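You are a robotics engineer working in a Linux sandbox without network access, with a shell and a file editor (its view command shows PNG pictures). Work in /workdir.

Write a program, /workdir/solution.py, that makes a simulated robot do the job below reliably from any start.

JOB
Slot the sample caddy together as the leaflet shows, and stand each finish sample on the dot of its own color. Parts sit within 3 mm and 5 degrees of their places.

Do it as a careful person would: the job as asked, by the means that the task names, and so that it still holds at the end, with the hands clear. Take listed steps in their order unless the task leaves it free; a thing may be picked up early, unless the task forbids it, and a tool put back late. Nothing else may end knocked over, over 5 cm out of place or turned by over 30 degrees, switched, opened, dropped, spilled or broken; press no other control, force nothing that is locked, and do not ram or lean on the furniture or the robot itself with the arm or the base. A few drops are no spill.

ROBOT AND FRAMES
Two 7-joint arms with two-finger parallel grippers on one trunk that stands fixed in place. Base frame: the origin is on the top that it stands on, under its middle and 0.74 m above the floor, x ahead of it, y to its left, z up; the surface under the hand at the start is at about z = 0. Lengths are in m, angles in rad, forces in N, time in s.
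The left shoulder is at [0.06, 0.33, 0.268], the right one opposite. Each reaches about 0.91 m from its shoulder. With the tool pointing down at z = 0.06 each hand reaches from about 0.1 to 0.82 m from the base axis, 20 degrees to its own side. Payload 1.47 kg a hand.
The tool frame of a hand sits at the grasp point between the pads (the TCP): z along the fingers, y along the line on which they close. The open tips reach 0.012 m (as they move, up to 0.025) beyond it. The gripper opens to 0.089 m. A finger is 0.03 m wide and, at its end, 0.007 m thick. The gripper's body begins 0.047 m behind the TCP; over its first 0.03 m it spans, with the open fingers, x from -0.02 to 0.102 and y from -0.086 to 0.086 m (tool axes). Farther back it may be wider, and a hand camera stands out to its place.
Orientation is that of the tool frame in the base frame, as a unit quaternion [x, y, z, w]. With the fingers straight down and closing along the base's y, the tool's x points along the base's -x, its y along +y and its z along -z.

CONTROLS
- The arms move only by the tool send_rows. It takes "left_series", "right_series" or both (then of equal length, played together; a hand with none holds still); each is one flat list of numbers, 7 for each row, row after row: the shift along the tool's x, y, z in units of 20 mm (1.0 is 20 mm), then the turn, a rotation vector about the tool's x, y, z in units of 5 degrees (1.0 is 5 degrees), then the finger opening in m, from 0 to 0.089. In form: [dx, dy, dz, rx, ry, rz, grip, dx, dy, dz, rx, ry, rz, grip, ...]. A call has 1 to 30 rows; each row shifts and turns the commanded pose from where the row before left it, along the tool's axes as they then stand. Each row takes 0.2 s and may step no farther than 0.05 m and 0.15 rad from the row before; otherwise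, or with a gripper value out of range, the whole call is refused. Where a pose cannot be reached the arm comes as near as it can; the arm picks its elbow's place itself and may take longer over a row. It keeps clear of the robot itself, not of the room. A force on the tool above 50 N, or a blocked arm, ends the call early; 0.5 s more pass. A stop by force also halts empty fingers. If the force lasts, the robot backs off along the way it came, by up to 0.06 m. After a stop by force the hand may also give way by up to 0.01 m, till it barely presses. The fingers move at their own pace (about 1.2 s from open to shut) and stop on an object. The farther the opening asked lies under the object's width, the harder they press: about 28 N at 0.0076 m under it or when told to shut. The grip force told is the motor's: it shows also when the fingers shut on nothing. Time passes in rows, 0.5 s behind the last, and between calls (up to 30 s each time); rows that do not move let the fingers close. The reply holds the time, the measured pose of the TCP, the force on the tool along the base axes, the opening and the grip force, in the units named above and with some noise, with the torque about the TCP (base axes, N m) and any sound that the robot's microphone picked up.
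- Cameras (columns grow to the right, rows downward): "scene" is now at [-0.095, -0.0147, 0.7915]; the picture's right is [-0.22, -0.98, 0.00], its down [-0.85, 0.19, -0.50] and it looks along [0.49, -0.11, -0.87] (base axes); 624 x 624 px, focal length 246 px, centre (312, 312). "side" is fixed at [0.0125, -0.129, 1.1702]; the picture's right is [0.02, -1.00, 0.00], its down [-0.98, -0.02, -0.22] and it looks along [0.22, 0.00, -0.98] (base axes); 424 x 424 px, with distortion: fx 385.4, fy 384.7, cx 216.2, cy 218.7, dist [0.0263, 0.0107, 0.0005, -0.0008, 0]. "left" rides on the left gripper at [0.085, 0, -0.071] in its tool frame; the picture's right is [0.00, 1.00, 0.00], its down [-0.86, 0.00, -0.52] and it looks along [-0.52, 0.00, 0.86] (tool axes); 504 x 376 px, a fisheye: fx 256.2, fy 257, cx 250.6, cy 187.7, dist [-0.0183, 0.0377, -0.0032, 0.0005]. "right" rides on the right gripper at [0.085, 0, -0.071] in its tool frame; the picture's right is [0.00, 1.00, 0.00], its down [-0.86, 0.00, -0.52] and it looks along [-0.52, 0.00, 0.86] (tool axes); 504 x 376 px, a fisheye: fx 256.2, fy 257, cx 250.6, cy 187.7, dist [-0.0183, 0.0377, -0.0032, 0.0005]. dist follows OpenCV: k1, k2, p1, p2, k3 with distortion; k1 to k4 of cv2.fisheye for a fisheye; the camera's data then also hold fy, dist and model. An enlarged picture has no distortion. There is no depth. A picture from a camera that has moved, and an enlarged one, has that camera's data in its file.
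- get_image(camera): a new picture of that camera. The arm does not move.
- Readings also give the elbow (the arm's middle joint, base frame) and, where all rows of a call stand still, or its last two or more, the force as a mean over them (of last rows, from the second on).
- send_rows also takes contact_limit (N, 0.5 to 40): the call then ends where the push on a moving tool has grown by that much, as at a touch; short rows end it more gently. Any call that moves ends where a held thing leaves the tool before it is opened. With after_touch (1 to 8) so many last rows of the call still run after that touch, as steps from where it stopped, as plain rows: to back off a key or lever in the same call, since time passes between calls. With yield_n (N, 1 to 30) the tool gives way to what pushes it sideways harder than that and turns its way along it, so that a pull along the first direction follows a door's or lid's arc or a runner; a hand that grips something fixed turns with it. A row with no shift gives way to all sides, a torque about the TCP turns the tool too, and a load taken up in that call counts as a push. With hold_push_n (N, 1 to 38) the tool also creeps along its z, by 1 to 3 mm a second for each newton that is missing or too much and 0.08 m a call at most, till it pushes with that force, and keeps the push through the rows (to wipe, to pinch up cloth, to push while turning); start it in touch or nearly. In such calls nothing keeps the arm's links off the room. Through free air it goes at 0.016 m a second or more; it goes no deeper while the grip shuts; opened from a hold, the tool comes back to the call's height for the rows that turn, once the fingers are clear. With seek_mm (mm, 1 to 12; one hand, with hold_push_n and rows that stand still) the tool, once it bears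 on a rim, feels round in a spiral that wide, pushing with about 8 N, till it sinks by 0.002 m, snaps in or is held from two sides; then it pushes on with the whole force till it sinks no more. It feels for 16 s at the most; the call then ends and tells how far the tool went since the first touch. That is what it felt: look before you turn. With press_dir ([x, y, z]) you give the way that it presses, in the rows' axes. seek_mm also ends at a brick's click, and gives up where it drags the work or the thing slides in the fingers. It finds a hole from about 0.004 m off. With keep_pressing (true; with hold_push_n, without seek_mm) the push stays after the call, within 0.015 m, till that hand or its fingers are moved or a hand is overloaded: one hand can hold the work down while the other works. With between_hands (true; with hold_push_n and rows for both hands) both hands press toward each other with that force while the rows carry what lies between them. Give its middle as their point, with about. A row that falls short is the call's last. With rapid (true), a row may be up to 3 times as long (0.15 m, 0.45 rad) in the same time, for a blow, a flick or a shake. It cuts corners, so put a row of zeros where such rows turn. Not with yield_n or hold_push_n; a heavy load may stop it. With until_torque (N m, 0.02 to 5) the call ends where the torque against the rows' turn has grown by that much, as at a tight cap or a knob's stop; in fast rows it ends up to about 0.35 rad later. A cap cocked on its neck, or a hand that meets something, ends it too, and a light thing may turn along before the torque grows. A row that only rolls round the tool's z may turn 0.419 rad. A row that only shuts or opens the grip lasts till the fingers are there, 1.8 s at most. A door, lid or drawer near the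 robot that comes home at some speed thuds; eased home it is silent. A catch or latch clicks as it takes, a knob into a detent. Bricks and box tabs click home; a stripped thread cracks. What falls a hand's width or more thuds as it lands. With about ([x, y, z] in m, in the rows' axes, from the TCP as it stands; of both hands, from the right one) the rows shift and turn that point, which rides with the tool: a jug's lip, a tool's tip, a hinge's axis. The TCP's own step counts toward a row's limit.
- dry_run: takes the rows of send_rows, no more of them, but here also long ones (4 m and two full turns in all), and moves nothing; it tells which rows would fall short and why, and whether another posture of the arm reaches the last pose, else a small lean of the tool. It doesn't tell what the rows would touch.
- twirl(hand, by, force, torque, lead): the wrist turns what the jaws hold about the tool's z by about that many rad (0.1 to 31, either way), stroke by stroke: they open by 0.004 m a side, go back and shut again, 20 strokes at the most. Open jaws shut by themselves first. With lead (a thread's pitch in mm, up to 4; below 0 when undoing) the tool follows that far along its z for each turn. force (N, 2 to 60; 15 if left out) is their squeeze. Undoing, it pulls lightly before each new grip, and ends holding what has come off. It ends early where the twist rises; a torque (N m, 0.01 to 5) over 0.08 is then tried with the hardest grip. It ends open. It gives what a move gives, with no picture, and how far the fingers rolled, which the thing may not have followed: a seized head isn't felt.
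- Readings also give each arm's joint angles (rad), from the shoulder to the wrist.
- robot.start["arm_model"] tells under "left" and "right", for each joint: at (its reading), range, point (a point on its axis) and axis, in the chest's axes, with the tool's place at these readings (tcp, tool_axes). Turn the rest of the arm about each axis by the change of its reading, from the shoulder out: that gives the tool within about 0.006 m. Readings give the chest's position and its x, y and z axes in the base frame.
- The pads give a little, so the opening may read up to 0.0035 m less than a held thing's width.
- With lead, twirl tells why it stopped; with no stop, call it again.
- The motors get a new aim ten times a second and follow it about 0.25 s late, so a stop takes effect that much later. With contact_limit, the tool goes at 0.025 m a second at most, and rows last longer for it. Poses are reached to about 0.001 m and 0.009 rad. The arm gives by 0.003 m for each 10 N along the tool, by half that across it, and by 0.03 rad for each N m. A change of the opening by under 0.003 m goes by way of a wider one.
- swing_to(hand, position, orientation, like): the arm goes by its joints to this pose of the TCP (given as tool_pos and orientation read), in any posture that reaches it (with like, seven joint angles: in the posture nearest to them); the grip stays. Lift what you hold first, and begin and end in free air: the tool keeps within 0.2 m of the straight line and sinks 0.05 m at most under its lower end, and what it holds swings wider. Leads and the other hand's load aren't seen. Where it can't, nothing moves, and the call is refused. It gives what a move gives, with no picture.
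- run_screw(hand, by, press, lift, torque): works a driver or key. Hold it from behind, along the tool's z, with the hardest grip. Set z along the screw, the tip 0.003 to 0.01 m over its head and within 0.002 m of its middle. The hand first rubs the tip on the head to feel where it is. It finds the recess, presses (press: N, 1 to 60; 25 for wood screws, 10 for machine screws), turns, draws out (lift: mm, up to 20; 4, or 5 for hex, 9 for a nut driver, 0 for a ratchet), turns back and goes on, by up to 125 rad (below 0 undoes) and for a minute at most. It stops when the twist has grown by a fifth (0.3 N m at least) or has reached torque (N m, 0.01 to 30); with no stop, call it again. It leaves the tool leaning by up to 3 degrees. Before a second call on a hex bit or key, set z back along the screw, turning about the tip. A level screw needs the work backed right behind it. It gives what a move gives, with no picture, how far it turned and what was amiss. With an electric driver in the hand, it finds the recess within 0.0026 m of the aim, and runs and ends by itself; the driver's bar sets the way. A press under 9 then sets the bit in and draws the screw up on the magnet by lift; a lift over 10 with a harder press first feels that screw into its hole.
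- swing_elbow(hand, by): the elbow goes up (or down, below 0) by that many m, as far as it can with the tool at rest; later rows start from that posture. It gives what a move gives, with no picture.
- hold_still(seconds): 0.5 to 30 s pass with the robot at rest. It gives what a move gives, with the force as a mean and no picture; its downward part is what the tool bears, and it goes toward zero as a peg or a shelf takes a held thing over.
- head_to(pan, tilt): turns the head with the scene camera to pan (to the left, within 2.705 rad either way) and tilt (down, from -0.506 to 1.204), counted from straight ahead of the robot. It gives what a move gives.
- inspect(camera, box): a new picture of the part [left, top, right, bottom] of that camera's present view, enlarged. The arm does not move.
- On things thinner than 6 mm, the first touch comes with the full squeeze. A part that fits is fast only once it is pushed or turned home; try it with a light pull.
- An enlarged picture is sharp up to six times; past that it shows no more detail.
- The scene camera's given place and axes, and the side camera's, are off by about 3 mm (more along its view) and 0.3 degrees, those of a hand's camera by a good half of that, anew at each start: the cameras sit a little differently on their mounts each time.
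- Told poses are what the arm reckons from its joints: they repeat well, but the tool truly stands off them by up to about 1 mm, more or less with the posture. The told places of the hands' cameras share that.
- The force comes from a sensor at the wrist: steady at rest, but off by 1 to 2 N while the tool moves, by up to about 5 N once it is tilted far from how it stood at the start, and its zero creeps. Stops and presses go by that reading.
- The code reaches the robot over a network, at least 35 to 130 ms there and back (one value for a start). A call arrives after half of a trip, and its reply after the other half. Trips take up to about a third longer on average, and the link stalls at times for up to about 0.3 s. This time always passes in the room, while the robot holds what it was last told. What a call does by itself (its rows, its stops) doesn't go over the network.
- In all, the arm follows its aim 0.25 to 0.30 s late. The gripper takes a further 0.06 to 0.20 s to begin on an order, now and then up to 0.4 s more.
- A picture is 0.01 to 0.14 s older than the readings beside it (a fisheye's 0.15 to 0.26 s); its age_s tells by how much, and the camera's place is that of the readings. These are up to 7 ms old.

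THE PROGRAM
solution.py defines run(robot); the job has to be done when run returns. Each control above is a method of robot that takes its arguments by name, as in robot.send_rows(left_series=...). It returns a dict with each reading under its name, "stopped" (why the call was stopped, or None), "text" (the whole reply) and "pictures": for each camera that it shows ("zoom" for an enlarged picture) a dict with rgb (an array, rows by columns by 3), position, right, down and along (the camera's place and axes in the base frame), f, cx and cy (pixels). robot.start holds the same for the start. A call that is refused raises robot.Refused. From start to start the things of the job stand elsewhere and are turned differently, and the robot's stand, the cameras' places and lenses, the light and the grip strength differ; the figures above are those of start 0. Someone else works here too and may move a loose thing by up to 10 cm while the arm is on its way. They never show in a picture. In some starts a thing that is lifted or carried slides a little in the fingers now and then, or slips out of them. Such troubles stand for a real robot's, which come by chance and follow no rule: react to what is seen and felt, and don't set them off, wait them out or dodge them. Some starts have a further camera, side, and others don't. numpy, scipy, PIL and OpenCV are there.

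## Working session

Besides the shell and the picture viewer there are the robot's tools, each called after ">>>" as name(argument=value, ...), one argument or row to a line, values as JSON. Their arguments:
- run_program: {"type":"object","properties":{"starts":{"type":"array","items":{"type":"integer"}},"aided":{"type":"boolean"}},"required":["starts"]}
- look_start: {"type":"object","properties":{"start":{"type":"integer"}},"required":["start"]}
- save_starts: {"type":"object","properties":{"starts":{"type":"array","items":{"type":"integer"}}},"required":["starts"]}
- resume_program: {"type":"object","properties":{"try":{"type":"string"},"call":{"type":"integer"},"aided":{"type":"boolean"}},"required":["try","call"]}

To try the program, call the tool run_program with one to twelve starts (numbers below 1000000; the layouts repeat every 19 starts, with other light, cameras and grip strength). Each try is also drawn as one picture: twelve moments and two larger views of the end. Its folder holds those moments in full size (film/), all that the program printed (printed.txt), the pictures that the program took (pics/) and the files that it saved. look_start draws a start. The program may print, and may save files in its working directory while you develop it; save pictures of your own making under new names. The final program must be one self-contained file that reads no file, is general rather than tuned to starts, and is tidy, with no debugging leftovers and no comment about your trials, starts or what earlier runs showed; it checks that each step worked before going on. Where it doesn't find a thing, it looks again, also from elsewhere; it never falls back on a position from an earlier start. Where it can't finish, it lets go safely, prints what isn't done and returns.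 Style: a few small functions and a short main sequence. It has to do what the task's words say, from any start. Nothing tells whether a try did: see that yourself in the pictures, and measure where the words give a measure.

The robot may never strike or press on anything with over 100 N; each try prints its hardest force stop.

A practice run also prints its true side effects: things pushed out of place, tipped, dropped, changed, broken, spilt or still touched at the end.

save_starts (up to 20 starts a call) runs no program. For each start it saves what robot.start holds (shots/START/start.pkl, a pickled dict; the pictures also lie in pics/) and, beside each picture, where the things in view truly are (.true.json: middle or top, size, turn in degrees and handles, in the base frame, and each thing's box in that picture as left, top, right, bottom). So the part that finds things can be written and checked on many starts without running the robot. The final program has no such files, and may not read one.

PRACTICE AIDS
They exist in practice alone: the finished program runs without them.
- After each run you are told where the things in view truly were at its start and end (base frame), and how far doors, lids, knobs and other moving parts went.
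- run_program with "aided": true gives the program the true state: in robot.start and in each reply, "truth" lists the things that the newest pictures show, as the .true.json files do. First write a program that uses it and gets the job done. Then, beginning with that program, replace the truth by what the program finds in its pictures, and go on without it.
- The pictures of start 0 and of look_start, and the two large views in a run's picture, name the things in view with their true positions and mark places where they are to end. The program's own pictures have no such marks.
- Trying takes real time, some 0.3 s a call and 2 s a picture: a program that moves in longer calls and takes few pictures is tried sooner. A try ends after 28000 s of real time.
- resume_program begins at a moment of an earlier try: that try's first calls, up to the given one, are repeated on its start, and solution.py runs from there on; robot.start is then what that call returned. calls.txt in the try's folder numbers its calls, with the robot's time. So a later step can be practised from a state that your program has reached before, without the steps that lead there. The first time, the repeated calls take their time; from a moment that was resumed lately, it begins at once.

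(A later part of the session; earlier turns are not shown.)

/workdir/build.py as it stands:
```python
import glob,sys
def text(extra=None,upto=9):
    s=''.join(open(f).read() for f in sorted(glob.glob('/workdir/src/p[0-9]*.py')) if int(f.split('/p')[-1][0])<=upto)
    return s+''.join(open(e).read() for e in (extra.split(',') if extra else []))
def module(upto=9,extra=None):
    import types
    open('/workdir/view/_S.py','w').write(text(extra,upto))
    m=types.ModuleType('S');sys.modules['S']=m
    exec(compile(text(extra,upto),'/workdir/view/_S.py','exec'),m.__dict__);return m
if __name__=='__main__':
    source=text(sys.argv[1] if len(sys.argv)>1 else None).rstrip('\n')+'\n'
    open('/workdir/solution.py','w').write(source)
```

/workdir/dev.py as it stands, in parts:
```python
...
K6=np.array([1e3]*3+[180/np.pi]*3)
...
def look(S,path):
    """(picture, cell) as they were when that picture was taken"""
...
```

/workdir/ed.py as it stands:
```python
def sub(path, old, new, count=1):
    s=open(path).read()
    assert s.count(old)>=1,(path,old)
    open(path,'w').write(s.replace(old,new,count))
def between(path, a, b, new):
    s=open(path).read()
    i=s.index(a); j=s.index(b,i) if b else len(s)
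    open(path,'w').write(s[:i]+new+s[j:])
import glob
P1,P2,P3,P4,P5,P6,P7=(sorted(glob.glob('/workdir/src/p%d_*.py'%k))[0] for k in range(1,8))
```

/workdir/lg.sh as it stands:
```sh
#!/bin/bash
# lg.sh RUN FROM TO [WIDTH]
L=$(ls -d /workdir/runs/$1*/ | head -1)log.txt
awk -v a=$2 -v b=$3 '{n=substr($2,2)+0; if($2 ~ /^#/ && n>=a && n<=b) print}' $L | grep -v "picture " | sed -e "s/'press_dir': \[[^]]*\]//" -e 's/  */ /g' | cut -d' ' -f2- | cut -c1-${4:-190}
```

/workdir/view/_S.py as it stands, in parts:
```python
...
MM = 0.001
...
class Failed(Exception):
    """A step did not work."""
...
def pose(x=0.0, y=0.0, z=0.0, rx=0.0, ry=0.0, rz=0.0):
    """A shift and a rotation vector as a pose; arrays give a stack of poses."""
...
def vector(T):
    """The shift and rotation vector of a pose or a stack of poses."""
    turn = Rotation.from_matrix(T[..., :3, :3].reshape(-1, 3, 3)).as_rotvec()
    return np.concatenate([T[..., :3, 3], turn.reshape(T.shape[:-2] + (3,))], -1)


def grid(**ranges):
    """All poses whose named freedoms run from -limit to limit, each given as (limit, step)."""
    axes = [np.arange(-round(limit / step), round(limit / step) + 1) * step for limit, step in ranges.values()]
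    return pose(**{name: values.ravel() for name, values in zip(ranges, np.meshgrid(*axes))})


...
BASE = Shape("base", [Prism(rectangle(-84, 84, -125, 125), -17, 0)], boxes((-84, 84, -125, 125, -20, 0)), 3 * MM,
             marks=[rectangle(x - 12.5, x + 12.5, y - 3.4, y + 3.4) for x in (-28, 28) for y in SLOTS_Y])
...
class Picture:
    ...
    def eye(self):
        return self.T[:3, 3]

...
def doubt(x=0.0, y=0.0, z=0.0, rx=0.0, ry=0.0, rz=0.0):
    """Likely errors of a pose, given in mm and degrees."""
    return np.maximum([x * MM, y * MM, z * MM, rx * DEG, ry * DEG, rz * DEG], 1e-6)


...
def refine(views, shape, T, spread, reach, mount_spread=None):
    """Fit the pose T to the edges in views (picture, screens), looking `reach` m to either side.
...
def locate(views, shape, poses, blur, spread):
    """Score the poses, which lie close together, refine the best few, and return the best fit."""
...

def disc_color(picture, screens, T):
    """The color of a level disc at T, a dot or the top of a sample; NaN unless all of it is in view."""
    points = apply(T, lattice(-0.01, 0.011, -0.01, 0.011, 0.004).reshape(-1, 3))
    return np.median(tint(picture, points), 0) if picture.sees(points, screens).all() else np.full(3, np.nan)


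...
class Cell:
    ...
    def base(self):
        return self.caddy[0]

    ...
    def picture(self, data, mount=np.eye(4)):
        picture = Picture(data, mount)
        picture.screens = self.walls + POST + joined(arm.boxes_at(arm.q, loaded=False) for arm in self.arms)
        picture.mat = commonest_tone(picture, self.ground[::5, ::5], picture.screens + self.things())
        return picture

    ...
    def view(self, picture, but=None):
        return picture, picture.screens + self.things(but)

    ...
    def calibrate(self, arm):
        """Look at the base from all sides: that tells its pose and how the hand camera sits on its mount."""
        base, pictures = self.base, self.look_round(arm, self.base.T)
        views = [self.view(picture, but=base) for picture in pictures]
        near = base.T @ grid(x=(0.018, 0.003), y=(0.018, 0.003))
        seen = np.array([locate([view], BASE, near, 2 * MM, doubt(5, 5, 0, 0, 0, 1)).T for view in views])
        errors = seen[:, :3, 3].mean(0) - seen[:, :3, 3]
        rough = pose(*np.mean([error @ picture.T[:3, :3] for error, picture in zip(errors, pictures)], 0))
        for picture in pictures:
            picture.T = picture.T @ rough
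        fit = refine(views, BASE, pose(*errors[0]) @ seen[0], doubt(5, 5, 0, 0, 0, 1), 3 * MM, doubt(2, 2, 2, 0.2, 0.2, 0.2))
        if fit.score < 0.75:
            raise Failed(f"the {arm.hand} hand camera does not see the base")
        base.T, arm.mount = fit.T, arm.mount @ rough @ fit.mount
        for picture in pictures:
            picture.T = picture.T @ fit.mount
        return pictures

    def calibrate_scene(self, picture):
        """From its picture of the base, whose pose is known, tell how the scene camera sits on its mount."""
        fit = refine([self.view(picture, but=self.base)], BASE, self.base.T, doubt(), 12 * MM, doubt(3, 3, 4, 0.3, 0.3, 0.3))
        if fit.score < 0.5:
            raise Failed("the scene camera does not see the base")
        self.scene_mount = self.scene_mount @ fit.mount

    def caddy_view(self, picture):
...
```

View /workdir/view/a.png

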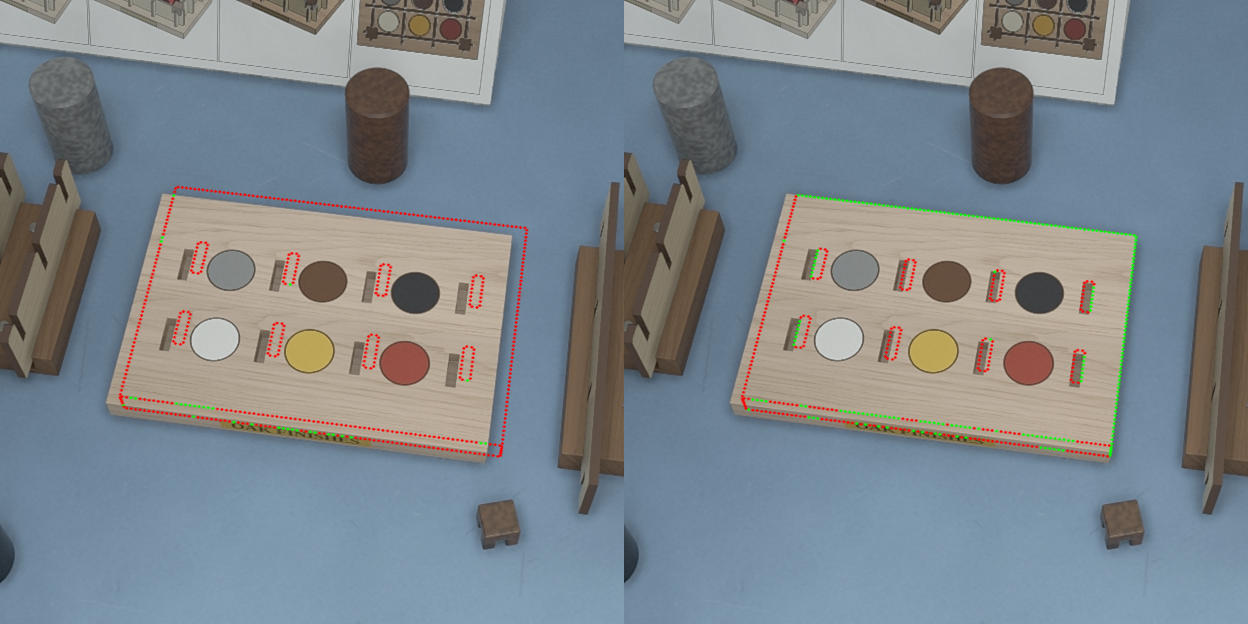

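```bash
cd /workdir; export OMP_NUM_THREADS=1; python3 - <<'E'
from ed import *
sub(P4,'''def disc_color(''','''def base_as_seen(view, T):
    """Where a picture whose camera may be well off its told place has the base, which is thought to be at T."""
    return locate([view], BASE, T @ grid(x=(0.027, 0.003), y=(0.027, 0.003)), 2 * MM, doubt(5, 5, 0, 0, 0, 1)).T


def disc_color(''')
sub(P5,'''        near = base.T @ grid(x=(0.018, 0.003), y=(0.018, 0.003))
        seen = np.array([locate([view], BASE, near, 2 * MM, doubt(5, 5, 0, 0, 0, 1)).T for view in views])
''','''        seen = np.array([base_as_seen(view, base.T) for view in views])
''')
sub(P5,'''        fit = refine([self.view(picture, but=self.base)], BASE, self.base.T, doubt(), 12 * MM, doubt(3, 3, 4, 0.3, 0.3, 0.3))
        if fit.score < 0.5:
            raise Failed("the scene camera does not see the base")
        self.scene_mount = self.scene_mount @ fit.mount
''','''        T, view = self.base.T, self.view(picture, but=self.base)
        rough = pose(*((T - base_as_seen(view, T))[:3, 3] @ picture.T[:3, :3])[:2])
        picture.T = picture.T @ rough
        fit = refine([view], BASE, T, doubt(), 4 * MM, doubt(3, 3, 4, 0.3, 0.3, 0.3))
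        if fit.score < 0.5:
            raise Failed("the scene camera does not see the base")
        self.scene_mount = self.scene_mount @ rough @ fit.mount
''')
E
cat > t_cs.py <<'E'
import build,dev,glob,numpy as np,sys,re
S=build.module()
from dev import K6
for d in sorted(sum((glob.glob(f'runs/{r}_start*') for r in sys.argv[1:]),[])):
    L=sorted(glob.glob(d+'/look_*'))
    z=[f for f in L[:5] if dev.look(S,f)[0].data['f']>600][0]
    p,c0=dev.look(S,z);_,c=dev.look(S,L[12]);c.scene_mount=np.eye(4)
    old=S.refine([c.view(p,but=c.base)],S.BASE,c.base.T,S.doubt(),12*S.MM,S.doubt(3,3,4,.3,.3,.3))
    T0=p.T.copy()
    try: c.calibrate_scene(p)
    except S.Failed as e: print(d,e);continue
    p.T=T0@c.scene_mount
    f=S.refine([c.view(p,but=c.base)],S.BASE,c.base.T,S.doubt(),1*S.MM,S.doubt(.1,.1,.1,.01,.01,.01))
    print(d[5:],'first',(c0.base.T-c.base.T)[:2,3]*1e3,f'old {old.share:.2f} new {f.share:.2f}',S.vector(old.mount)*K6,S.vector(c.scene_mount)*K6)
E
python3 t_cs.py 032 027 > view/o1.txt & python3 t_cs.py 026 025 031 > view/o2.txt; wait; cat view/o1.txt | cut -c1-170; cat view/o2.txt | cut -c1-62 | paste - -
```

```text
027_start108 first [1.54 2.78] old 1.00 new 1.00 [ 0.37  0.4   0.59  0.01  0.16 -0.18] [ 1.23  0.38  0.61  0.01  0.1  -0.17]
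027_start109 first [ 3.21 -2.55] old 0.98 new 0.98 [-1.51 -1.37 -1.63 -0.3   0.02 -0.22] [-2.03 -0.68 -1.52 -0.26  0.05 -0.22]
027_start110 first [1.92 0.89] old 1.00 new 1.00 [ 0.   -0.22  0.92 -0.1   0.05 -0.22] [ 0.25 -0.02  0.96 -0.09  0.03 -0.21]
027_start111 first [-3.47  4.66] old 0.87 new 0.87 [-0.04 -3.15 -2.72 -0.08  0.3   0.1 ] [ 0.77 -3.17 -2.61 -0.08  0.25  0.1 ]
027_start112 first [1.77 1.99] old 0.96 new 0.96 [-1.81  0.19  1.15 -0.08  0.22  0.35] [-1.27  0.48  1.25 -0.06  0.18  0.35]
027_start113 first [-3.43 -4.98] old 0.96 new 0.96 [-0.27 -3.33  2.39  0.06 -0.22 -0.21] [-1.35 -4.33  2.16 -0.01 -0.15 -0.22]
027_start114 first [-0.63 -0.62] old 1.00 new 1.00 [-1.83 -0.82 -3.27  0.01  0.04  0.45] [-2.07 -0.94 -3.27  0.    0.05  0.45]
027_start115 first [-1.77  0.45] old 1.00 new 1.00 [-2.68 -4.3   2.97 -0.13  0.15  0.02] [-2.65 -4.67  2.89 -0.16  0.15  0.02]
027_start116 first [ 1.94 -1.17] old 0.94 new 0.94 [-3.55  0.13 -4.39 -0.06  0.08  0.35] [-3.91  0.26 -4.39 -0.06  0.1   0.34]
027_start117 first [-4.5  -2.74] old 0.95 new 0.95 [-0.9  -4.08 -1.99  0.06 -0.06  0.44] [-1.33 -5.07 -2.23 -0.01 -0.03  0.44]
027_start118 first [-2.8   1.25] old 0.97 new 0.97 [ 0.16 -2.08  1.81  0.02  0.15 -0.31] [ 0.49 -2.41  1.73 -0.    0.13 -0.3 ]
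027_start119 first [-1.69  3.37] old 0.98 new 0.98 [ 1.52 -2.94  7.28 -0.05  0.11 -0.09] [ 2.55 -3.27  7.29 -0.07  0.04 -0.09]
032_start120 first [ 1.33 -2.2 ] old 0.88 new 0.88 [-2.33 -3.05 -6.86 -0.23 -0.05  0.14] [-2.63 -2.97 -6.82 -0.23 -0.03  0.13]
032_start121 first [ 6.48 -1.82] old 1.00 new 1.00 [-1.9   0.18  0.94 -0.31 -0.05  0.05] [-2.39  1.04  1.   -0.26 -0.02  0.04]
032_start122 first [ 2.14 -1.56] old 0.99 new 0.99 [ 0.14  0.64 -0.33  0.01 -0.17  0.01] [-0.3   0.55 -0.4   0.   -0.14  0.  ]
032_start123 first [6.25 0.66] old 0.89 new 0.89 [ 2.65 -1.93 -3.28 -0.44 -0.27 -0.17] [ 2.67 -0.99 -3.01 -0.38 -0.27 -0.18]
032_start124 first [0.36 0.88] old 0.99 new 0.99 [ 0.48 -0.59 -1.84 -0.05  0.    0.31] [ 0.68 -0.51 -1.84 -0.05 -0.01  0.31]
032_start125 first [1.78 1.41] old 0.87 new 0.87 [ 0.1  -1.72 -5.07 -0.21  0.01 -0.14] [ 0.31 -1.37 -4.96 -0.19 -0.   -0.14]
032_start126 first [3.68 1.19] old 0.96 new 0.96 [ 1.53 -2.1   1.03 -0.33 -0.01 -0.07] [ 2.01 -1.59  1.21 -0.29 -0.05 -0.07]
032_start127 first [3.9  1.32] old 1.00 new 1.00 [ 0.4  -2.21  1.02 -0.32  0.09 -0.16] [ 0.95 -1.74  1.09 -0.29  0.06 -0.15]
032_start128 first [ 3.88 -0.05] old 0.98 new 0.98 [-0.53 -0.85  4.13 -0.24  0.11 -0.21] [-0.39 -0.53  4.2  -0.22  0.1  -0.21]
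032_start129 first [10.61 -1.08] old 0.96 new 0.96 [-2.1   1.82 -2.09 -0.45  0.06  0.18] [-2.19  3.11 -2.   -0.37  0.07  0.17]
032_start130 first [ 2.65 -1.94] old 0.86 new 0.86 [ 0.23 -2.96  0.28 -0.23 -0.12 -0.55] [-0.35 -2.95  0.18 -0.23 -0.08 -0.55]
032_start131 first [-5.08  9.24] old 0.44 new 0.96 [  3.16  -0.7  -29.74   0.08   0.26  -0.03] [ 5.02 -3.55 -2.91  0.07  0.3   0.  ]
025_start104 first [ 5.33 -0.72] old 0.87 new 0.87 [-1.87 -0.9	025_start105 first [ 0.74 -1.41] old 0.98 new 0.98 [-1.74 -1.7
025_start106 first [2.36 0.34] old 0.86 new 0.86 [-1.41 -1.39 	025_start107 first [2.58 2.87] old 0.94 new 0.94 [-0.86 -0.79 
026_start100 first [-3.64  4.68] old 1.00 new 1.00 [ 1.75 -1.9	026_start101 first [-1.98 -0.45] old 0.91 new 0.91 [ 1.05 -3.3
026_start102 first [3.69 1.6 ] old 0.96 new 0.96 [ 0.01 -1.72 	026_start103 first [6.39 3.35] old 0.99 new 0.98 [ 3.03  0.39 
026_start104 first [ 5.33 -0.81] old 0.87 new 0.87 [-1.91 -0.9	026_start105 first [ 0.65 -1.54] old 0.98 new 0.98 [-1.76 -1.8
026_start106 first [2.37 0.42] old 0.86 new 0.87 [-1.37 -1.43 	026_start107 first [2.62 2.93] old 0.94 new 0.94 [-0.86 -0.78 
026_start92 first [-6.58 -0.99] old 0.87 new 0.87 [-1.53 -3.58	026_start95 first [-4.57 -3.7 ] old 1.00 new 1.00 [-3.45 -2.53
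026_start97 first [ 4.1  -2.11] old 0.96 new 0.96 [ 2.15  0.6 	026_start98 first [6.82 5.34] old 0.95 new 0.95 [-1.47  1.12  
031_start72 first [5.77 2.62] old 0.95 new 0.96 [ 0.09  2.08 -	031_start73 first [-3.17 -1.51] old 0.87 new 0.86 [-1.34 -3.13
031_start74 first [-5.52  5.35] old 0.99 new 1.00 [ 0.11  0.36	031_start75 first [-0.92 -2.75] old 0.97 new 0.97 [-2.47 -5.8 
031_start76 first [ 4.78 -0.11] old 1.00 new 1.00 [ 1.68  0.77	031_start77 first [-0.05 -0.91] old 1.00 new 1.00 [-0.29 -0.61
031_start78 first [5.2  2.59] old 0.99 new 0.99 [-1.22  1.36  	031_start79 first [0.06 2.69] old 0.96 new 0.96 [-1.07 -2.97 -
031_start80 first [1.08 6.21] old 0.99 new 1.00 [ 1.31 -0.41 -	031_start81 first [-6.59  0.  ] old 0.99 new 0.99 [ 1.68 -1.4 
031_start82 first [-3.29 -1.48] old 0.88 new 0.88 [ 2.57 -1.61	031_start83 first [-0.39  0.71] old 1.00 new 1.00 [-2.43 -3.57
```

```bash
cd /workdir; ./lg.sh 032_start128 404 417 230; echo ...; ./lg.sh 032_start128 494 500 200; echo ...; ./lg.sh 032_start128 622 630 200; grep -n "50 N\|force on" runs/032_start128/log.txt | cut -c1-300 | head
```

```text
#404 refine track caddy [ 303.27 -137.7 20.29 0.2 0.09 -5.87] share 0.78 shown 0.92 close 0.70 moved [-0.01 0.38 0.29 0.2 0.1 0.03]
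#404 locate caddy [ 303.27 -137.7 20.29 0.2 0.09 -5.87] share 0.78 shown 0.92 close 0.70 moved [-0.01 0.38 0.29 0.2 0.1 0.03]
#404 refine look_twice caddy [ 303.27 -137.7 20.29 0.2 0.09 -5.87] share 0.83 shown 0.99 close 0.66 moved [-0. 0. 0. 0. 0. 0.]
#404 refine track finish sample [ 331.47 -141.42 20.24 0.14 -0.31 174.16] share 0.79 shown 0.51 close 0.68 moved [-0.94 0.82 0. -0. 0. 0.03]
#404 locate finish sample [ 331.47 -141.42 20.24 0.14 -0.31 174.16] share 0.79 shown 0.51 close 0.68 moved [-0.93 0.82 0. -0. 0. 0.03]
#404 is_seated True
#404 ===== 13 finish sample
#404 plan finish sample at [458.92 261.74 40. ] tipped 0 axis [-0. -0. 1.] arm left grip [-0. 0. 87. 0. 0. 0.] q [ 0.24 -0.24 -0.06 2.2 -0.02 1.17 2.37] cost 9 (array([-0.55, -0.7 , -0.81]), np.int64(9))
#405 swing_to right 636.0 [ 606. -139.6 780.6] F [-0.1, 1.0, -0.1] gap 0.052 0.1 
#406 swing_to left 639.1 [459.1 262.3 256.9] F [-0.2, -0.3, -0.4] gap 0.0301 0.0 
#407 send_rows left 640.3 [459.2 262.3 257. ] F [-0.2, -0.3, -0.5] gap 0.0547 0.0 
#409 refine track finish sample [459.49 261.38 0.03 -0.07 -0.01 -48.16] share 0.97 shown 0.97 close 0.67 moved [ 0.63 0.26 0.03 -0.06 -0.04 6.73]
#410 send_rows left 648.9 [460.1 261.3 132.1] F [-0.4, -0.4, -0.3] gap 0.0547 0.1 {'contact_limit': 6} 
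#412 refine track finish sample [459.62 261.36 0.1 -0.14 -0.04 -43.62] share 0.84 shown 0.99 close 0.68 moved [ 0.1 0.08 0.07 -0.05 -0.06 4.54]
#412 locate finish sample [459.47 261.27 0.11 -0.24 -0.01 -53.03] share 0.93 shown 0.99 close 0.71 moved [ 0.06 -0.09 0.08 -0.15 -0.06 -4.86]
#413 send_rows left 652.6 [460.5 261.2 87.4] F [-0.2, -0.2, -0.4] gap 0.0547 0.1 {'contact_limit': 6} 
#414 send_rows left 654.5 [460.4 261.2 87.5] F [-0.2, -0.1, -0.2] gap 0.0445 27.8 
#415 send_rows left 656.4 [459.4 261.4 257.3] F [-0.4, -0.1, -1.3] gap 0.0445 27.1 
#416 swing_to left 659.5 [ 323.8 -204.4 256.9] F [-0.4, 0.0, -0.3] gap 0.0 22.7 stopped (left hand): the held thing left the tool; the commanded pose is now the measured one heard: thud
#416 put FAILED the left arm did not arrive: stopped (left hand): the held thing left the tool; the commanded pose is now the measured one
#416 put FAILED the finish sample has left the fingers
#416 put FAILED the finish sample has left the fingers
#416 put FAILED the finish sample has left the fingers
#416 plan finish sample at [459.63 261.46 40.1 ] tipped 0 axis [0. 0. 1.] arm left grip [-0. 0. 87. 0. 0. 0.] q [ 0.03 -0.23 0.12 2.2 0.03 1.17 -0.1 ] cost 8 (array([-0.56, -0.71, -0.82]), np.int64(10))
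#417 swing_to left 662.0 [459.4 262.5 256.6] F [-0.5, -0.1, -0.4] gap 0.0 22.9 
...
#494 send_rows right 836.7 [ 355.5 -625.7 132.3] F [-0.7, 0.9, -0.4] gap 0.0547 0.1 {'contact_limit': 6} 
#496 refine track finish sample [ 355.75 -626.41 0.16 -0.05 -0.13 144.07] share 0.99 shown 0.99 close 0.82 moved [-0.16 -0.04 0.12 -0.06 -0.01 -2.76]
#497 send_rows right 840.3 [ 355.7 -626. 86.6] F [-0.3, 0.9, -0.4] gap 0.0547 0.0 {'contact_limit': 6} 
#498 send_rows right 842.2 [ 355.7 -626.1 86.9] F [-0.5, 1.0, 0.2] gap 0.0445 26.6 
#499 send_rows right 844.2 [ 355.6 -625.7 257.2] F [-1.0, 0.8, -0.6] gap 0.0445 27.1 
#500 swing_to right 846.8 [ 325.2 -204.4 257.6] F [-0.6, 1.2, -0.3] gap 0.0 16.2 stopped (right hand): the held thing left the tool; the commanded pose is now the measured one heard: thud
#500 put FAILED the right arm did not arrive: stopped (right hand): the held thing left the tool; the commanded pose is now the measured one
#500 put FAILED the finish sample has left the fingers
#500 put FAILED the finish sample has left the fingers
#500 put FAILED the finish sample has left the fingers
#500 plan finish sample at [ 355.7 -626.47 40.16] tipped 0 axis [-0. -0. 1.] arm right grip [-0. 0. 87. 0. 0. 0.] q [-0.61 -0.19 -0.16 2.16 -0.03 1.17 1.44] cost 11 (array([-0.46, -0.61, -0.72], dtype
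...
#623 refine track finish sample [ 434.79 -638.72 0.04 0.02 -0. 82.85] share 0.95 shown 0.97 close 0.68 moved [-0.36 -0.24 0.04 0.01 -0.01 -7.15]
#623 search corner clip [ 677.27 -681.95 0. 0. 0. 1.64] share 0.59 shown 0.60
#624 send_rows right 1097.8 [ 434.9 -639.1 131.7] F [-0.2, 1.0, -0.1] gap 0.0547 0.1 {'contact_limit': 6} stops so far: 1, the hardest at 50 N
#626 refine track finish sample [ 435. -638.71 0.07 0.05 -0.04 95.67] share 0.97 shown 0.99 close 0.74 moved [ 0.03 -0.21 0.03 -0. -0.04 12.82]
#627 send_rows right 1101.7 [ 434.7 -639. 86.9] F [-0.1, 0.9, -0.1] gap 0.0547 0.1 {'contact_limit': 6} stops so far: 1, the hardest at 50 N
#628 send_rows right 1103.6 [ 434.9 -639.1 87.2] F [-0.1, 1.0, 0.1] gap 0.0445 27.6 stops so far: 1, the hardest at 50 N
#629 send_rows right 1105.4 [ 435.2 -638.8 257.8] F [-0.2, 0.9, -0.8] gap 0.0445 27.4 stops so far: 1, the hardest at 50 N
#630 swing_to right 1108.8 [ 323.6 -204. 257. ] F [-0.4, 0.9, 0.2] gap 0.0 20.9 stopped (right hand): the held thing left the tool; the commanded pose is now the measured one heard: thud | stops so fa
#630 put FAILED the right arm did not arrive: stopped (right hand): the held thing left the tool; the commanded pose is now the measured one
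#630 put FAILED the finish sample has left the fingers
#630 put FAILED the finish sample has left the fingers
#630 put FAILED the finish sample has left the fingers
#630 plan finish sample at [ 435.01 -638.75 40.07] tipped 0 axis [ 0. -0. 1.] arm right grip [-0. 0. 87. 0. 0. 0.] q [-0.77 0.04 0.08 1.92 -0. 1.19 -0.79] cost 9 (array([-0.53, -0.68, -0.8 ], dtype=fl
908:145 #540     swing_to left 927.8 [338.8 378.1 505.2] F [0.1, -2.5, 0.1] gap 0.0547 0.0  stopped (left hand): the force on the tool passed its limit at 50 N (the readings are from after the stop); the commanded pose is now the measured one stops so far: 1, the hardest at 50 N
909:146 #541     swing_to left 929.5 [199.2 323.9 615.4] F [-0.2, -0.3, -0.6] gap 0.0547 0.2   stops so far: 1, the hardest at 50 N
910:146 #542     swing_to left 932.3 [-262.3  256.7  366. ] F [-0.3, -0.3, -0.6] gap 0.0547 0.0   stops so far: 1, the hardest at 50 N
911:146 #543     swing_to left 933.1 [-262.1  256.7  366.5] F [-0.2, -0.4, -0.6] gap 0.0547 0.1   stops so far: 1, the hardest at 50 N
913:147 #546     swing_to left 937.8 [-53.2 351.3 480. ] F [-0.5, -0.1, -0.6] gap 0.0547 0.0   stops so far: 1, the hardest at 50 N
914:147 #547     swing_to left 939.8 [216.3 317.6 246. ] F [-0.6, -0.2, -0.6] gap 0.0547 0.0   stops so far: 1, the hardest at 50 N
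918:151 #550     swing_to left 947.3 [485.6 152.1 540.7] F [-0.9, 0.1, -0.7] gap 0.0547 0.0   stops so far: 1, the hardest at 50 N
919:151 #551     swing_to left 949.2 [605.6 140.  780.6] F [-0.2, -0.5, -0.5] gap 0.0547 0.1   stops so far: 1, the hardest at 50 N
920:151 #552     swing_to right 953.2 [ 436.9 -403.2  270.4] F [-0.7, 1.1, -0.2] gap 0.0547 0.0   stops so far: 1, the hardest at 50 N
925:154 #555     swing_to right 959.1 [ 606.2 -140.3  781. ] F [-0.8, 1.3, 0.6] gap 0.0547 0.1   stops so far: 1, the hardest at 50 N
```

```bash
cd /workdir; ./lg.sh 032_start128 504 600 150 | grep -v search | cut -c1-140 | head -90; grep -E "^ *(53[6-9]|54[0-2])\b" runs/032_start128/calls.txt | cut -c1-420
```

```text
#504 refine track finish sample [ 355.75 -626.41 0.16 0.04 -0.1 54.07] share 0.00 shown 0.99 close 0.00 moved [-0. 0. 0. 0. -0. -0.]
#504 locate finish sample [ 368.54 -625.8 0.16 0.04 -0.1 54.07] share 0.00 shown 0.99 close 0.00 moved [ 8. -10. -0.01 0. -0. -0. ]
#504 take FAILED the finish sample is not where it was
#505 swing_to right 857.3 [ 319.9 -632. 286. ] F [-0.5, 0.7, -0.4] gap 0.0547 0.1 
#508 swing_to right 862.9 [ 556.4 -328.3 313.1] F [-0.9, 1.2, 0.2] gap 0.0547 0.1 
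#509 swing_to right 864.4 [397.4 167. 337.2] F [-0.8, 1.6, 0.4] gap 0.0547 0.1 
#512 swing_to right 873.1 [232.1 -43.6 259.6] F [-0.2, 0.7, 0.1] gap 0.0547 0.1 
#515 swing_to right 882.6 [ 274. -610.4 326.9] F [0.0, 1.3, 0.4] gap 0.0547 0.1 
#516 swing_to right 883.4 [ 274.2 -610. 326.8] F [-0.4, 1.3, 0.2] gap 0.0547 0.1 
#517 swing_to right 885.3 [ 115. -165.5 469.2] F [-0.3, 1.2, 0.0] gap 0.0547 0.1 
#518 swing_to right 886.1 [ 115.3 -165.5 468.7] F [-0.6, 1.0, 0.1] gap 0.0547 0.0 
#519 swing_to right 888.2 [-127.4 -270.8 446.8] F [-0.5, 1.0, -0.4] gap 0.0547 0.0 
#520 swing_to right 889.8 [-127.9 -271.8 447. ] F [-0.4, 1.5, 0.0] gap 0.0547 0.0 
#521 swing_to right 892.0 [-126.1 -545.6 365.6] F [-0.2, 0.6, -0.2] gap 0.0547 0.0 
#522 swing_to right 893.6 [-125.5 -547.2 365.7] F [-0.2, 1.0, 0.0] gap 0.0547 0.0 
#525 swing_to right 898.4 [ 22.9 -62. 467.5] F [0.1, 1.1, 0.2] gap 0.0547 0.1 
#526 swing_to right 900.0 [ 22.9 -62. 467.6] F [0.1, 1.2, 0.4] gap 0.0547 0.1 
#527 swing_to right 901.4 [ 333.6 -134.9 432.3] F [-0.2, 1.1, -0.3] gap 0.0547 0.1 
#528 swing_to right 902.9 [ 455.7 -435.3 338.7] F [-0.9, 1.5, -0.3] gap 0.0547 0.1 
#531 swing_to right 908.9 [ 606.1 -140.2 781. ] F [-0.3, 1.0, 0.4] gap 0.0547 0.1 
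#532 swing_to right 909.7 [ 606.2 -139.6 780.9] F [-0.3, 1.3, -0.1] gap 0.0547 0.0 
#533 swing_to left 913.4 [123.6 79.8 379.9] F [-0.5, -0.5, -0.6] gap 0.0547 0.1 
#536 swing_to left 922.0 [165.6 241.7 572.1] F [-0.2, -0.3, -0.7] gap 0.0547 0.0 
#537 swing_to left 922.9 [165.6 241.8 572.1] F [-0.3, -0.3, -0.6] gap 0.0547 0.1 
#538 swing_to left 925.2 [341. 204.9 496.6] F [-0.8, 0.0, -0.3] gap 0.0547 0.0 
#539 swing_to left 926.0 [340.8 204.8 496.7] F [-0.5, -0.3, -0.4] gap 0.0547 0.0 
#540 swing_to left 927.8 [338.8 378.1 505.2] F [0.1, -2.5, 0.1] gap 0.0547 0.0 stopped (left hand): the force on the tool passed its limit a
#541 swing_to left 929.5 [199.2 323.9 615.4] F [-0.2, -0.3, -0.6] gap 0.0547 0.2 stops so far: 1, the hardest at 50 N
#542 swing_to left 932.3 [-262.3 256.7 366. ] F [-0.3, -0.3, -0.6] gap 0.0547 0.0 stops so far: 1, the hardest at 50 N
#543 swing_to left 933.1 [-262.1 256.7 366.5] F [-0.2, -0.4, -0.6] gap 0.0547 0.1 stops so far: 1, the hardest at 50 N
#546 swing_to left 937.8 [-53.2 351.3 480. ] F [-0.5, -0.1, -0.6] gap 0.0547 0.0 stops so far: 1, the hardest at 50 N
#547 swing_to left 939.8 [216.3 317.6 246. ] F [-0.6, -0.2, -0.6] gap 0.0547 0.0 stops so far: 1, the hardest at 50 N
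#550 swing_to left 947.3 [485.6 152.1 540.7] F [-0.9, 0.1, -0.7] gap 0.0547 0.0 stops so far: 1, the hardest at 50 N
#551 swing_to left 949.2 [605.6 140. 780.6] F [-0.2, -0.5, -0.5] gap 0.0547 0.1 stops so far: 1, the hardest at 50 N
#552 swing_to right 953.2 [ 436.9 -403.2 270.4] F [-0.7, 1.1, -0.2] gap 0.0547 0.0 stops so far: 1, the hardest at 50 N
#555 swing_to right 959.1 [ 606.2 -140.3 781. ] F [-0.8, 1.3, 0.6] gap 0.0547 0.1 stops so far: 1, the hardest at 50 N
#556 swing_to right 960.0 [ 606.4 -140.3 780.6] F [-0.3, 1.2, 0.4] gap 0.0547 0.1 stops so far: 1, the hardest at 50 N
#557 swing_to left 962.1 [562.6 191. 338.5] F [-0.6, -0.3, -0.5] gap 0.0547 0.1 stops so far: 1, the hardest at 50 N
#560 swing_to left 967.9 [606.7 140.7 780.1] F [-0.4, -0.3, -0.3] gap 0.0547 0.0 stops so far: 1, the hardest at 50 N
#561 swing_to right 969.7 [303.3 6.9 547.7] F [-0.1, 1.2, -0.2] gap 0.0547 0.1 stops so far: 1, the hardest at 50 N
#562 swing_to right 970.5 [303.6 6.8 547.7] F [-0.1, 1.5, -0.3] gap 0.0547 0.1 stops so far: 1, the hardest at 50 N
#563 swing_to right 972.1 [ 72.2 -186.7 396.7] F [0.0, 1.1, 0.2] gap 0.0547 0.1 stops so far: 1, the hardest at 50 N
#564 swing_to right 972.9 [ 72.3 -186.4 396.8] F [-0.2, 1.3, 0.2] gap 0.0547 0.2 stops so far: 1, the hardest at 50 N
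#567 swing_to right 978.6 [ 200.2 -416.7 390. ] F [-0.1, 1.0, -0.2] gap 0.0547 0.1 stops so far: 1, the hardest at 50 N
#568 swing_to right 981.9 [-155.3 -389.1 304.4] F [-0.1, 1.5, 0.1] gap 0.0547 0.1 stops so far: 1, the hardest at 50 N
#571 swing_to right 985.5 [ 45.5 -607.3 383.2] F [-0.3, 0.8, 0.3] gap 0.0547 0.0 stops so far: 1, the hardest at 50 N
#574 swing_to right 990.2 [ 519.9 -548.6 497.8] F [-0.3, 0.5, -0.4] gap 0.0547 0.0 stops so far: 1, the hardest at 50 N
#575 swing_to right 992.6 [ 605.9 -140.2 780.9] F [-0.2, 0.9, 0.1] gap 0.0547 0.1 stops so far: 1, the hardest at 50 N
#576 swing_to right 993.6 [ 606.1 -140.4 780.6] F [-0.7, 1.7, 0.2] gap 0.0547 0.1 stops so far: 1, the hardest at 50 N
#577 swing_to left 995.7 [487.4 108.5 613.7] F [-0.3, -0.3, -0.6] gap 0.0547 0.1 stops so far: 1, the hardest at 50 N
#578 swing_to left 998.5 [272.8 219.5 225.2] F [-0.6, -0.5, -0.6] gap 0.0547 0.1 stops so far: 1, the hardest at 50 N
#581 swing_to left 1005.4 [101.8 84.1 261.9] F [-0.3, -0.6, -0.6] gap 0.0547 0.0 stops so far: 1, the hardest at 50 N
#584 swing_to left 1012.3 [422. 208.2 286.4] F [-1.1, -0.5, -0.6] gap 0.0547 0.2 stops so far: 1, the hardest at 50 N
#587 swing_to left 1016.7 [266.5 247.7 378.7] F [-0.7, -1.0, -0.6] gap 0.0547 0.1 stops so far: 1, the hardest at 50 N
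#590 swing_to left 1021.6 [606.2 141. 780.6] F [-0.3, -0.6, -1.3] gap 0.0547 0.1 stops so far: 1, the hardest at 50 N
#591 swing_to right 1023.4 [ 598.4 -482.7 594.1] F [-0.1, 1.3, -0.3] gap 0.0547 0.1 stops so far: 1, the hardest at 50 N
#592 swing_to right 1024.7 [ 599.4 -481.3 594.3] F [-0.5, 1.0, 0.0] gap 0.0547 0.0 stops so far: 1, the hardest at 50 N
#593 swing_to right 1027.0 [ 328.2 -701.8 349.4] F [0.0, 0.9, 0.2] gap 0.0547 0.1 stops so far: 1, the hardest at 50 N
#595 next_way RELAY FAILED-like
#595 plan finish sample at [ 397.53 -455.09 18. ] tipped 1 axis [-0.52 -0.85 -0.04] arm right grip [11.66 0. 61.77 0. 55. 0. ] q [ 0.23 0.1 
#596 swing_to right 1037.0 [ 465.2 -339.1 205.2] F [-0.5, 1.1, -0.2] gap 0.0547 0.2 stops so far: 1, the hardest at 50 N
#597 send_rows right 1037.8 [ 465.4 -339.4 205.4] F [-0.3, 1.2, 0.2] gap 0.0547 0.1 stops so far: 1, the hardest at 50 N
#599 refine track finish sample [ 379.02 -487.82 16.39 -88.7 -50.86 -94.36] share 0.70 shown 0.99 close 0.51 moved [-0.18 1.29 2.38 0.06 0.7
#599 locate finish sample [ 374.6 -495.16 20.21 -91.65 -52.82 -92.24] share 0.97 shown 0.99 close 0.77 moved [ 3.96 1.41 -6.03 0.21 -2.51 -0
#600 send_rows right 1047.3 [ 421. -417.2 76.7] F [-0.3, 1.4, -0.3] gap 0.0547 0.1 {'contact_limit': 6} stops so far: 1, the hardest at 50 N
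536 922.0 s swing_to
537 922.9 s swing_to
538 925.2 s swing_to
539 926.0 s swing_to
540 927.8 s swing_to
541 929.5 s swing_to
542 932.3 s swing_to
```

View /workdir/runs/032_start128/film.png

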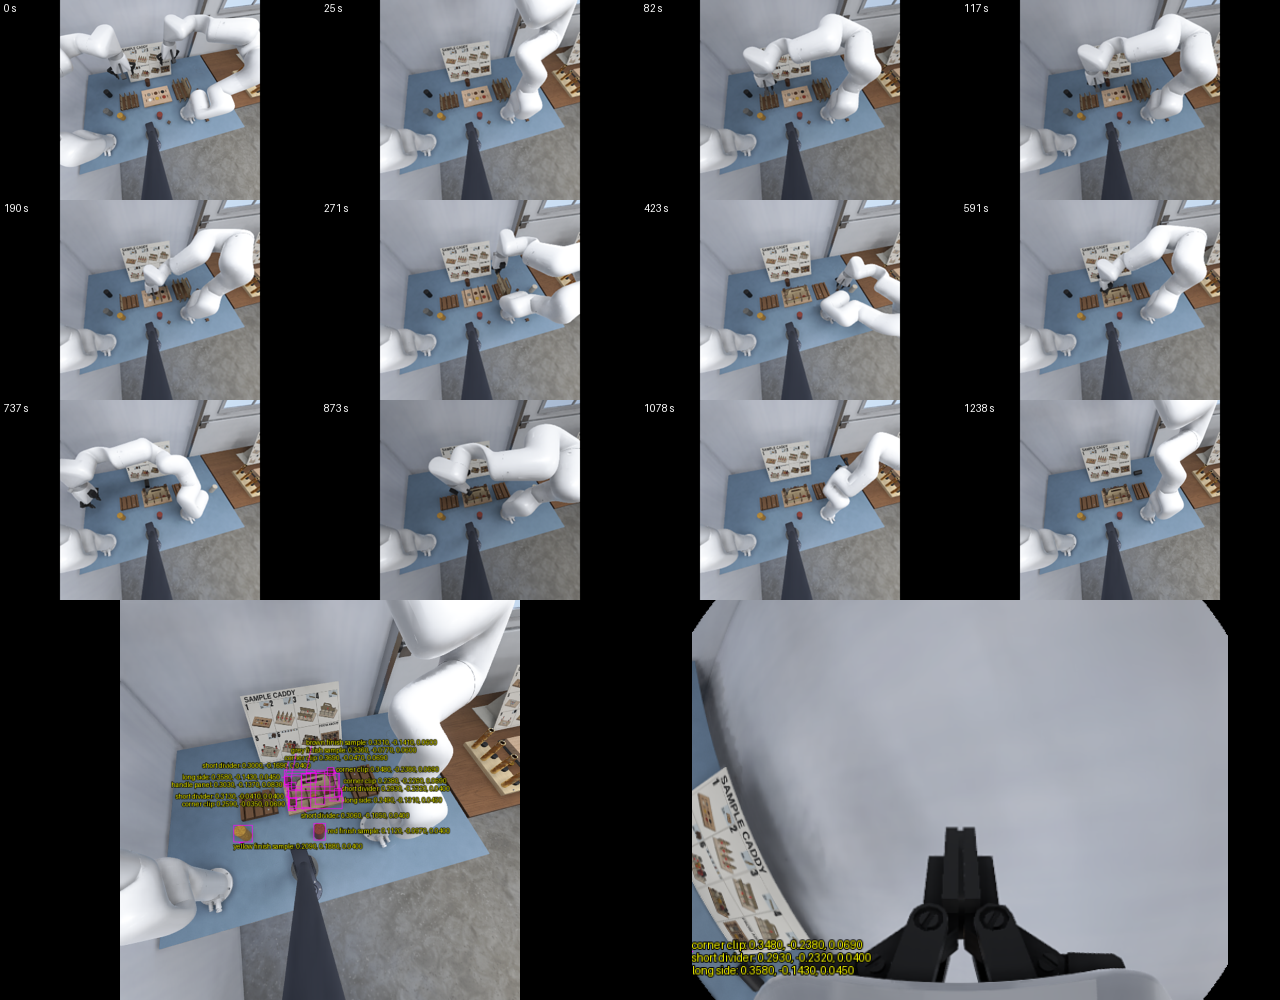

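```bash
cd /workdir; cat > solution.py <<'E'
def run(robot):
    print({k: v for k, v in robot.start.items() if k.startswith("left") or k == "text"})
E
```

```text
(no output)
```

>>> resume_program(
  try="032_start128",
  call=539,
)

```text
start 128: the program ran to its end; ended at 920 s after 0 calls; force stops 0; side effects: none; picture: runs/033_start128/film.png
truly, at the start (base frame, m): short divider middle [0.322, 0.048, 0.036], turned -6.0 degrees; short divider middle [0.326, 0.087, 0.036], turned -6.0 degrees; short divider middle [0.33, 0.127, 0.036], turned -6.0 degrees; short divider middle [0.334, 0.167, 0.036], turned -6.0 degrees; long side middle [0.283, -0.325, 0.031], turned -6.0 degrees; long side middle [0.278, -0.37, 0.031], turned -6.0 degrees; handle panel middle [0.273, -0.415, 0.069], turned -6.0 degrees; corner clip middle [0.039, -0.515, 0.011], turned -13.0 degrees; corner clip middle [0.231, -0.521, 0.011], turned 122.0 degrees; corner clip middle [0.043, -0.152, 0.011], turned -146.0 degrees; corner clip middle [-0.046, -0.45, 0.011], turned -1.0 degrees; white finish sample middle [0.183, -0.643, 0.04], turned 30.0 degrees; yellow finish sample middle [0.209, 0.188, 0.04], turned -44.0 degrees; red finish sample middle [0.112, -0.097, 0.04], turned 145.0 degrees; grey finish sample middle [0.283, 0.283, 0.04], turned -112.0 degrees; brown finish sample middle [0.454, -0.102, 0.04], turned -13.0 degrees
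truly, at the end (base frame, m): short divider middle [0.293, -0.232, 0.04], turned -6.0 degrees; short divider middle [0.3, -0.169, 0.04], turned -6.0 degrees; short divider middle [0.306, -0.105, 0.04], turned -6.0 degrees; short divider middle [0.313, -0.041, 0.04], turned -6.0 degrees; long side middle [0.358, -0.143, 0.045], turned 84.0 degrees; long side middle [0.249, -0.131, 0.045], turned 84.0 degrees; handle panel middle [0.303, -0.137, 0.083], turned 84.0 degrees; corner clip middle [0.259, -0.035, 0.069], turned 84.0 degrees; corner clip middle [0.238, -0.226, 0.069], turned -96.0 degrees; corner clip middle [0.369, -0.047, 0.069], turned -96.0 degrees; corner clip middle [0.348, -0.238, 0.069], turned 84.0 degrees; white finish sample middle [0.183, -0.643, 0.04], turned 30.0 degrees; yellow finish sample middle [0.209, 0.188, 0.04], turned -44.0 degrees; red finish sample middle [0.112, -0.097, 0.04], turned 145.0 degrees; grey finish sample middle [0.336, -0.077, 0.06], turned 124.0 degrees; brown finish sample middle [0.331, -0.141, 0.06], turned -45.0 degrees
{'text': 'clock: 919.8\nleft_tool_pos: [0.3402, 0.2047, 0.4967]\nleft_orientation: [0.888, -0.045, -0.453, 0.066]\nleft_ft_force: [-0.6, -0.2, -0.5]\nleft_moment: [-0.01, 0.0, -0.05]\nleft_finger_gap: 0.0547\nleft_finger_force: 0.1\nleft_joint angles: [-2.229, -0.611, 1.747, 0.915, 0.552, 2.953, -0.33]\nleft_elbow: [0.208, 0.223, 0.503]\nright_tool_pos: [0.6057, -0.1397, 0.7803]\nright_orientation: [-0.347, 0.747, -0.124, 0.553]\nright_ft_force: [-0.4, 1.5, 0.2]\nright_moment: [-0.08, 0.04, -0.19]\nright_finger_gap: 0.0547\nright_finger_force: 0.1\nright_joint angles: [1.306, 0.077, -1.014, 0.997, -0.063, 0.904, 2.615]\nright_elbow: [0.1158, -0.293, 0.5581]\nchest position: [0.0, -0.0002, 0.268]\nchest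 axes: [[1.0, 0.0, 0.0], [0.0, 1.0, 0.0], [0.0, 0.0, 1.0]]\nhead pan, tilt: [-0.354, 1.112]', 'left_tool_pos': [0.3402, 0.2047, 0.4967], 'left_orientation': [0.888, -0.045, -0.453, 0.066], 'left_ft_force': [-0.6, -0.2, -0.5], 'left_moment': [-0.01, 0.0, -0.05], 'left_finger_gap': 0.0547, 'left_finger_force': 0.1, 'left_joint angles': [-2.229, -0.611, 1.747, 0.915, 0.552, 2.953, -0.33], 'left_elbow': [0.208, 0.223, 0.503]}
```

>>> resume_program(
  try="032_start128",
  call=540,
)

```text
start 128: the program ran to its end; ended at 922 s after 0 calls; force stops 1, the hardest at 50 N; side effects: none; picture: runs/034_start128/film.png
truly, at the start (base frame, m): short divider middle [0.322, 0.048, 0.036], turned -6.0 degrees; short divider middle [0.326, 0.087, 0.036], turned -6.0 degrees; short divider middle [0.33, 0.127, 0.036], turned -6.0 degrees; short divider middle [0.334, 0.167, 0.036], turned -6.0 degrees; long side middle [0.283, -0.325, 0.031], turned -6.0 degrees; long side middle [0.278, -0.37, 0.031], turned -6.0 degrees; handle panel middle [0.273, -0.415, 0.069], turned -6.0 degrees; corner clip middle [0.039, -0.515, 0.011], turned -13.0 degrees; corner clip middle [0.231, -0.521, 0.011], turned 122.0 degrees; corner clip middle [0.043, -0.152, 0.011], turned -146.0 degrees; corner clip middle [-0.046, -0.45, 0.011], turned -1.0 degrees; white finish sample middle [0.183, -0.643, 0.04], turned 30.0 degrees; yellow finish sample middle [0.209, 0.188, 0.04], turned -44.0 degrees; red finish sample middle [0.112, -0.097, 0.04], turned 145.0 degrees; grey finish sample middle [0.283, 0.283, 0.04], turned -112.0 degrees; brown finish sample middle [0.454, -0.102, 0.04], turned -13.0 degrees
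truly, at the end (base frame, m): short divider middle [0.293, -0.232, 0.04], turned -6.0 degrees; short divider middle [0.3, -0.169, 0.04], turned -6.0 degrees; short divider middle [0.306, -0.105, 0.04], turned -6.0 degrees; short divider middle [0.313, -0.041, 0.04], turned -6.0 degrees; long side middle [0.358, -0.143, 0.045], turned 84.0 degrees; long side middle [0.249, -0.131, 0.045], turned 84.0 degrees; handle panel middle [0.303, -0.137, 0.083], turned 84.0 degrees; corner clip middle [0.259, -0.035, 0.069], turned 84.0 degrees; corner clip middle [0.238, -0.226, 0.069], turned -96.0 degrees; corner clip middle [0.369, -0.047, 0.069], turned -96.0 degrees; corner clip middle [0.348, -0.238, 0.069], turned 84.0 degrees; white finish sample middle [0.183, -0.643, 0.04], turned 30.0 degrees; yellow finish sample middle [0.209, 0.188, 0.04], turned -44.0 degrees; red finish sample middle [0.112, -0.097, 0.04], turned 145.0 degrees; grey finish sample middle [0.336, -0.077, 0.06], turned 124.0 degrees; brown finish sample middle [0.331, -0.141, 0.06], turned -45.0 degrees
{'text': 'clock: 921.5\nleft_tool_pos: [0.3392, 0.3785, 0.5052]\nleft_orientation: [0.852, 0.465, -0.241, 0.005]\nleft_ft_force: [1.1, -4.5, 0.3]\nleft_moment: [0.27, -0.04, -0.51]\nleft_finger_gap: 0.0547\nleft_finger_force: 0.1\nleft_joint angles: [-2.143, -0.576, 1.126, 1.211, 0.417, 2.58, 0.115]\nleft_elbow: [0.176, 0.237, 0.526]\nright_tool_pos: [0.6063, -0.1397, 0.7802]\nright_orientation: [-0.347, 0.747, -0.123, 0.553]\nright_ft_force: [-0.6, 1.6, 0.8]\nright_moment: [-0.09, 0.1, -0.23]\nright_finger_gap: 0.0547\nright_finger_force: 0.1\nright_joint angles: [1.302, 0.08, -1.014, 0.995, -0.056, 0.904, 2.611]\nright_elbow: [0.1168, -0.292, 0.5581]\nchest position: [0.0, -0.0002, 0.268]\nchest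 axes: [[1.0, 0.0001, 0.0], [-0.0001, 1.0, 0.0001], [0.0, -0.0001, 1.0]]\nhead pan, tilt: [-0.354, 1.112]\nstops so far: 1, the hardest at 50 N\nstopped (left hand): the force on the tool passed its limit at 50 N (the readings are from after the stop); the commanded pose is now the measured one', 'left_tool_pos': [0.3392, 0.3785, 0.5052], 'left_orientation': [0.852, 0.465, -0.241, 0.005], 'left_ft_force': [1.1, -4.5, 0.3], 'left_moment': [0.27, -0.04, -0.51], 'left_finger_gap': 0.0547, 'left_finger_force': 0.1, 'left_joint angles': [-2.143, -0.576, 1.126, 1.211, 0.417, 2.58, 0.115], 'left_elbow': [0.176, 0.237, 0.526]}
```

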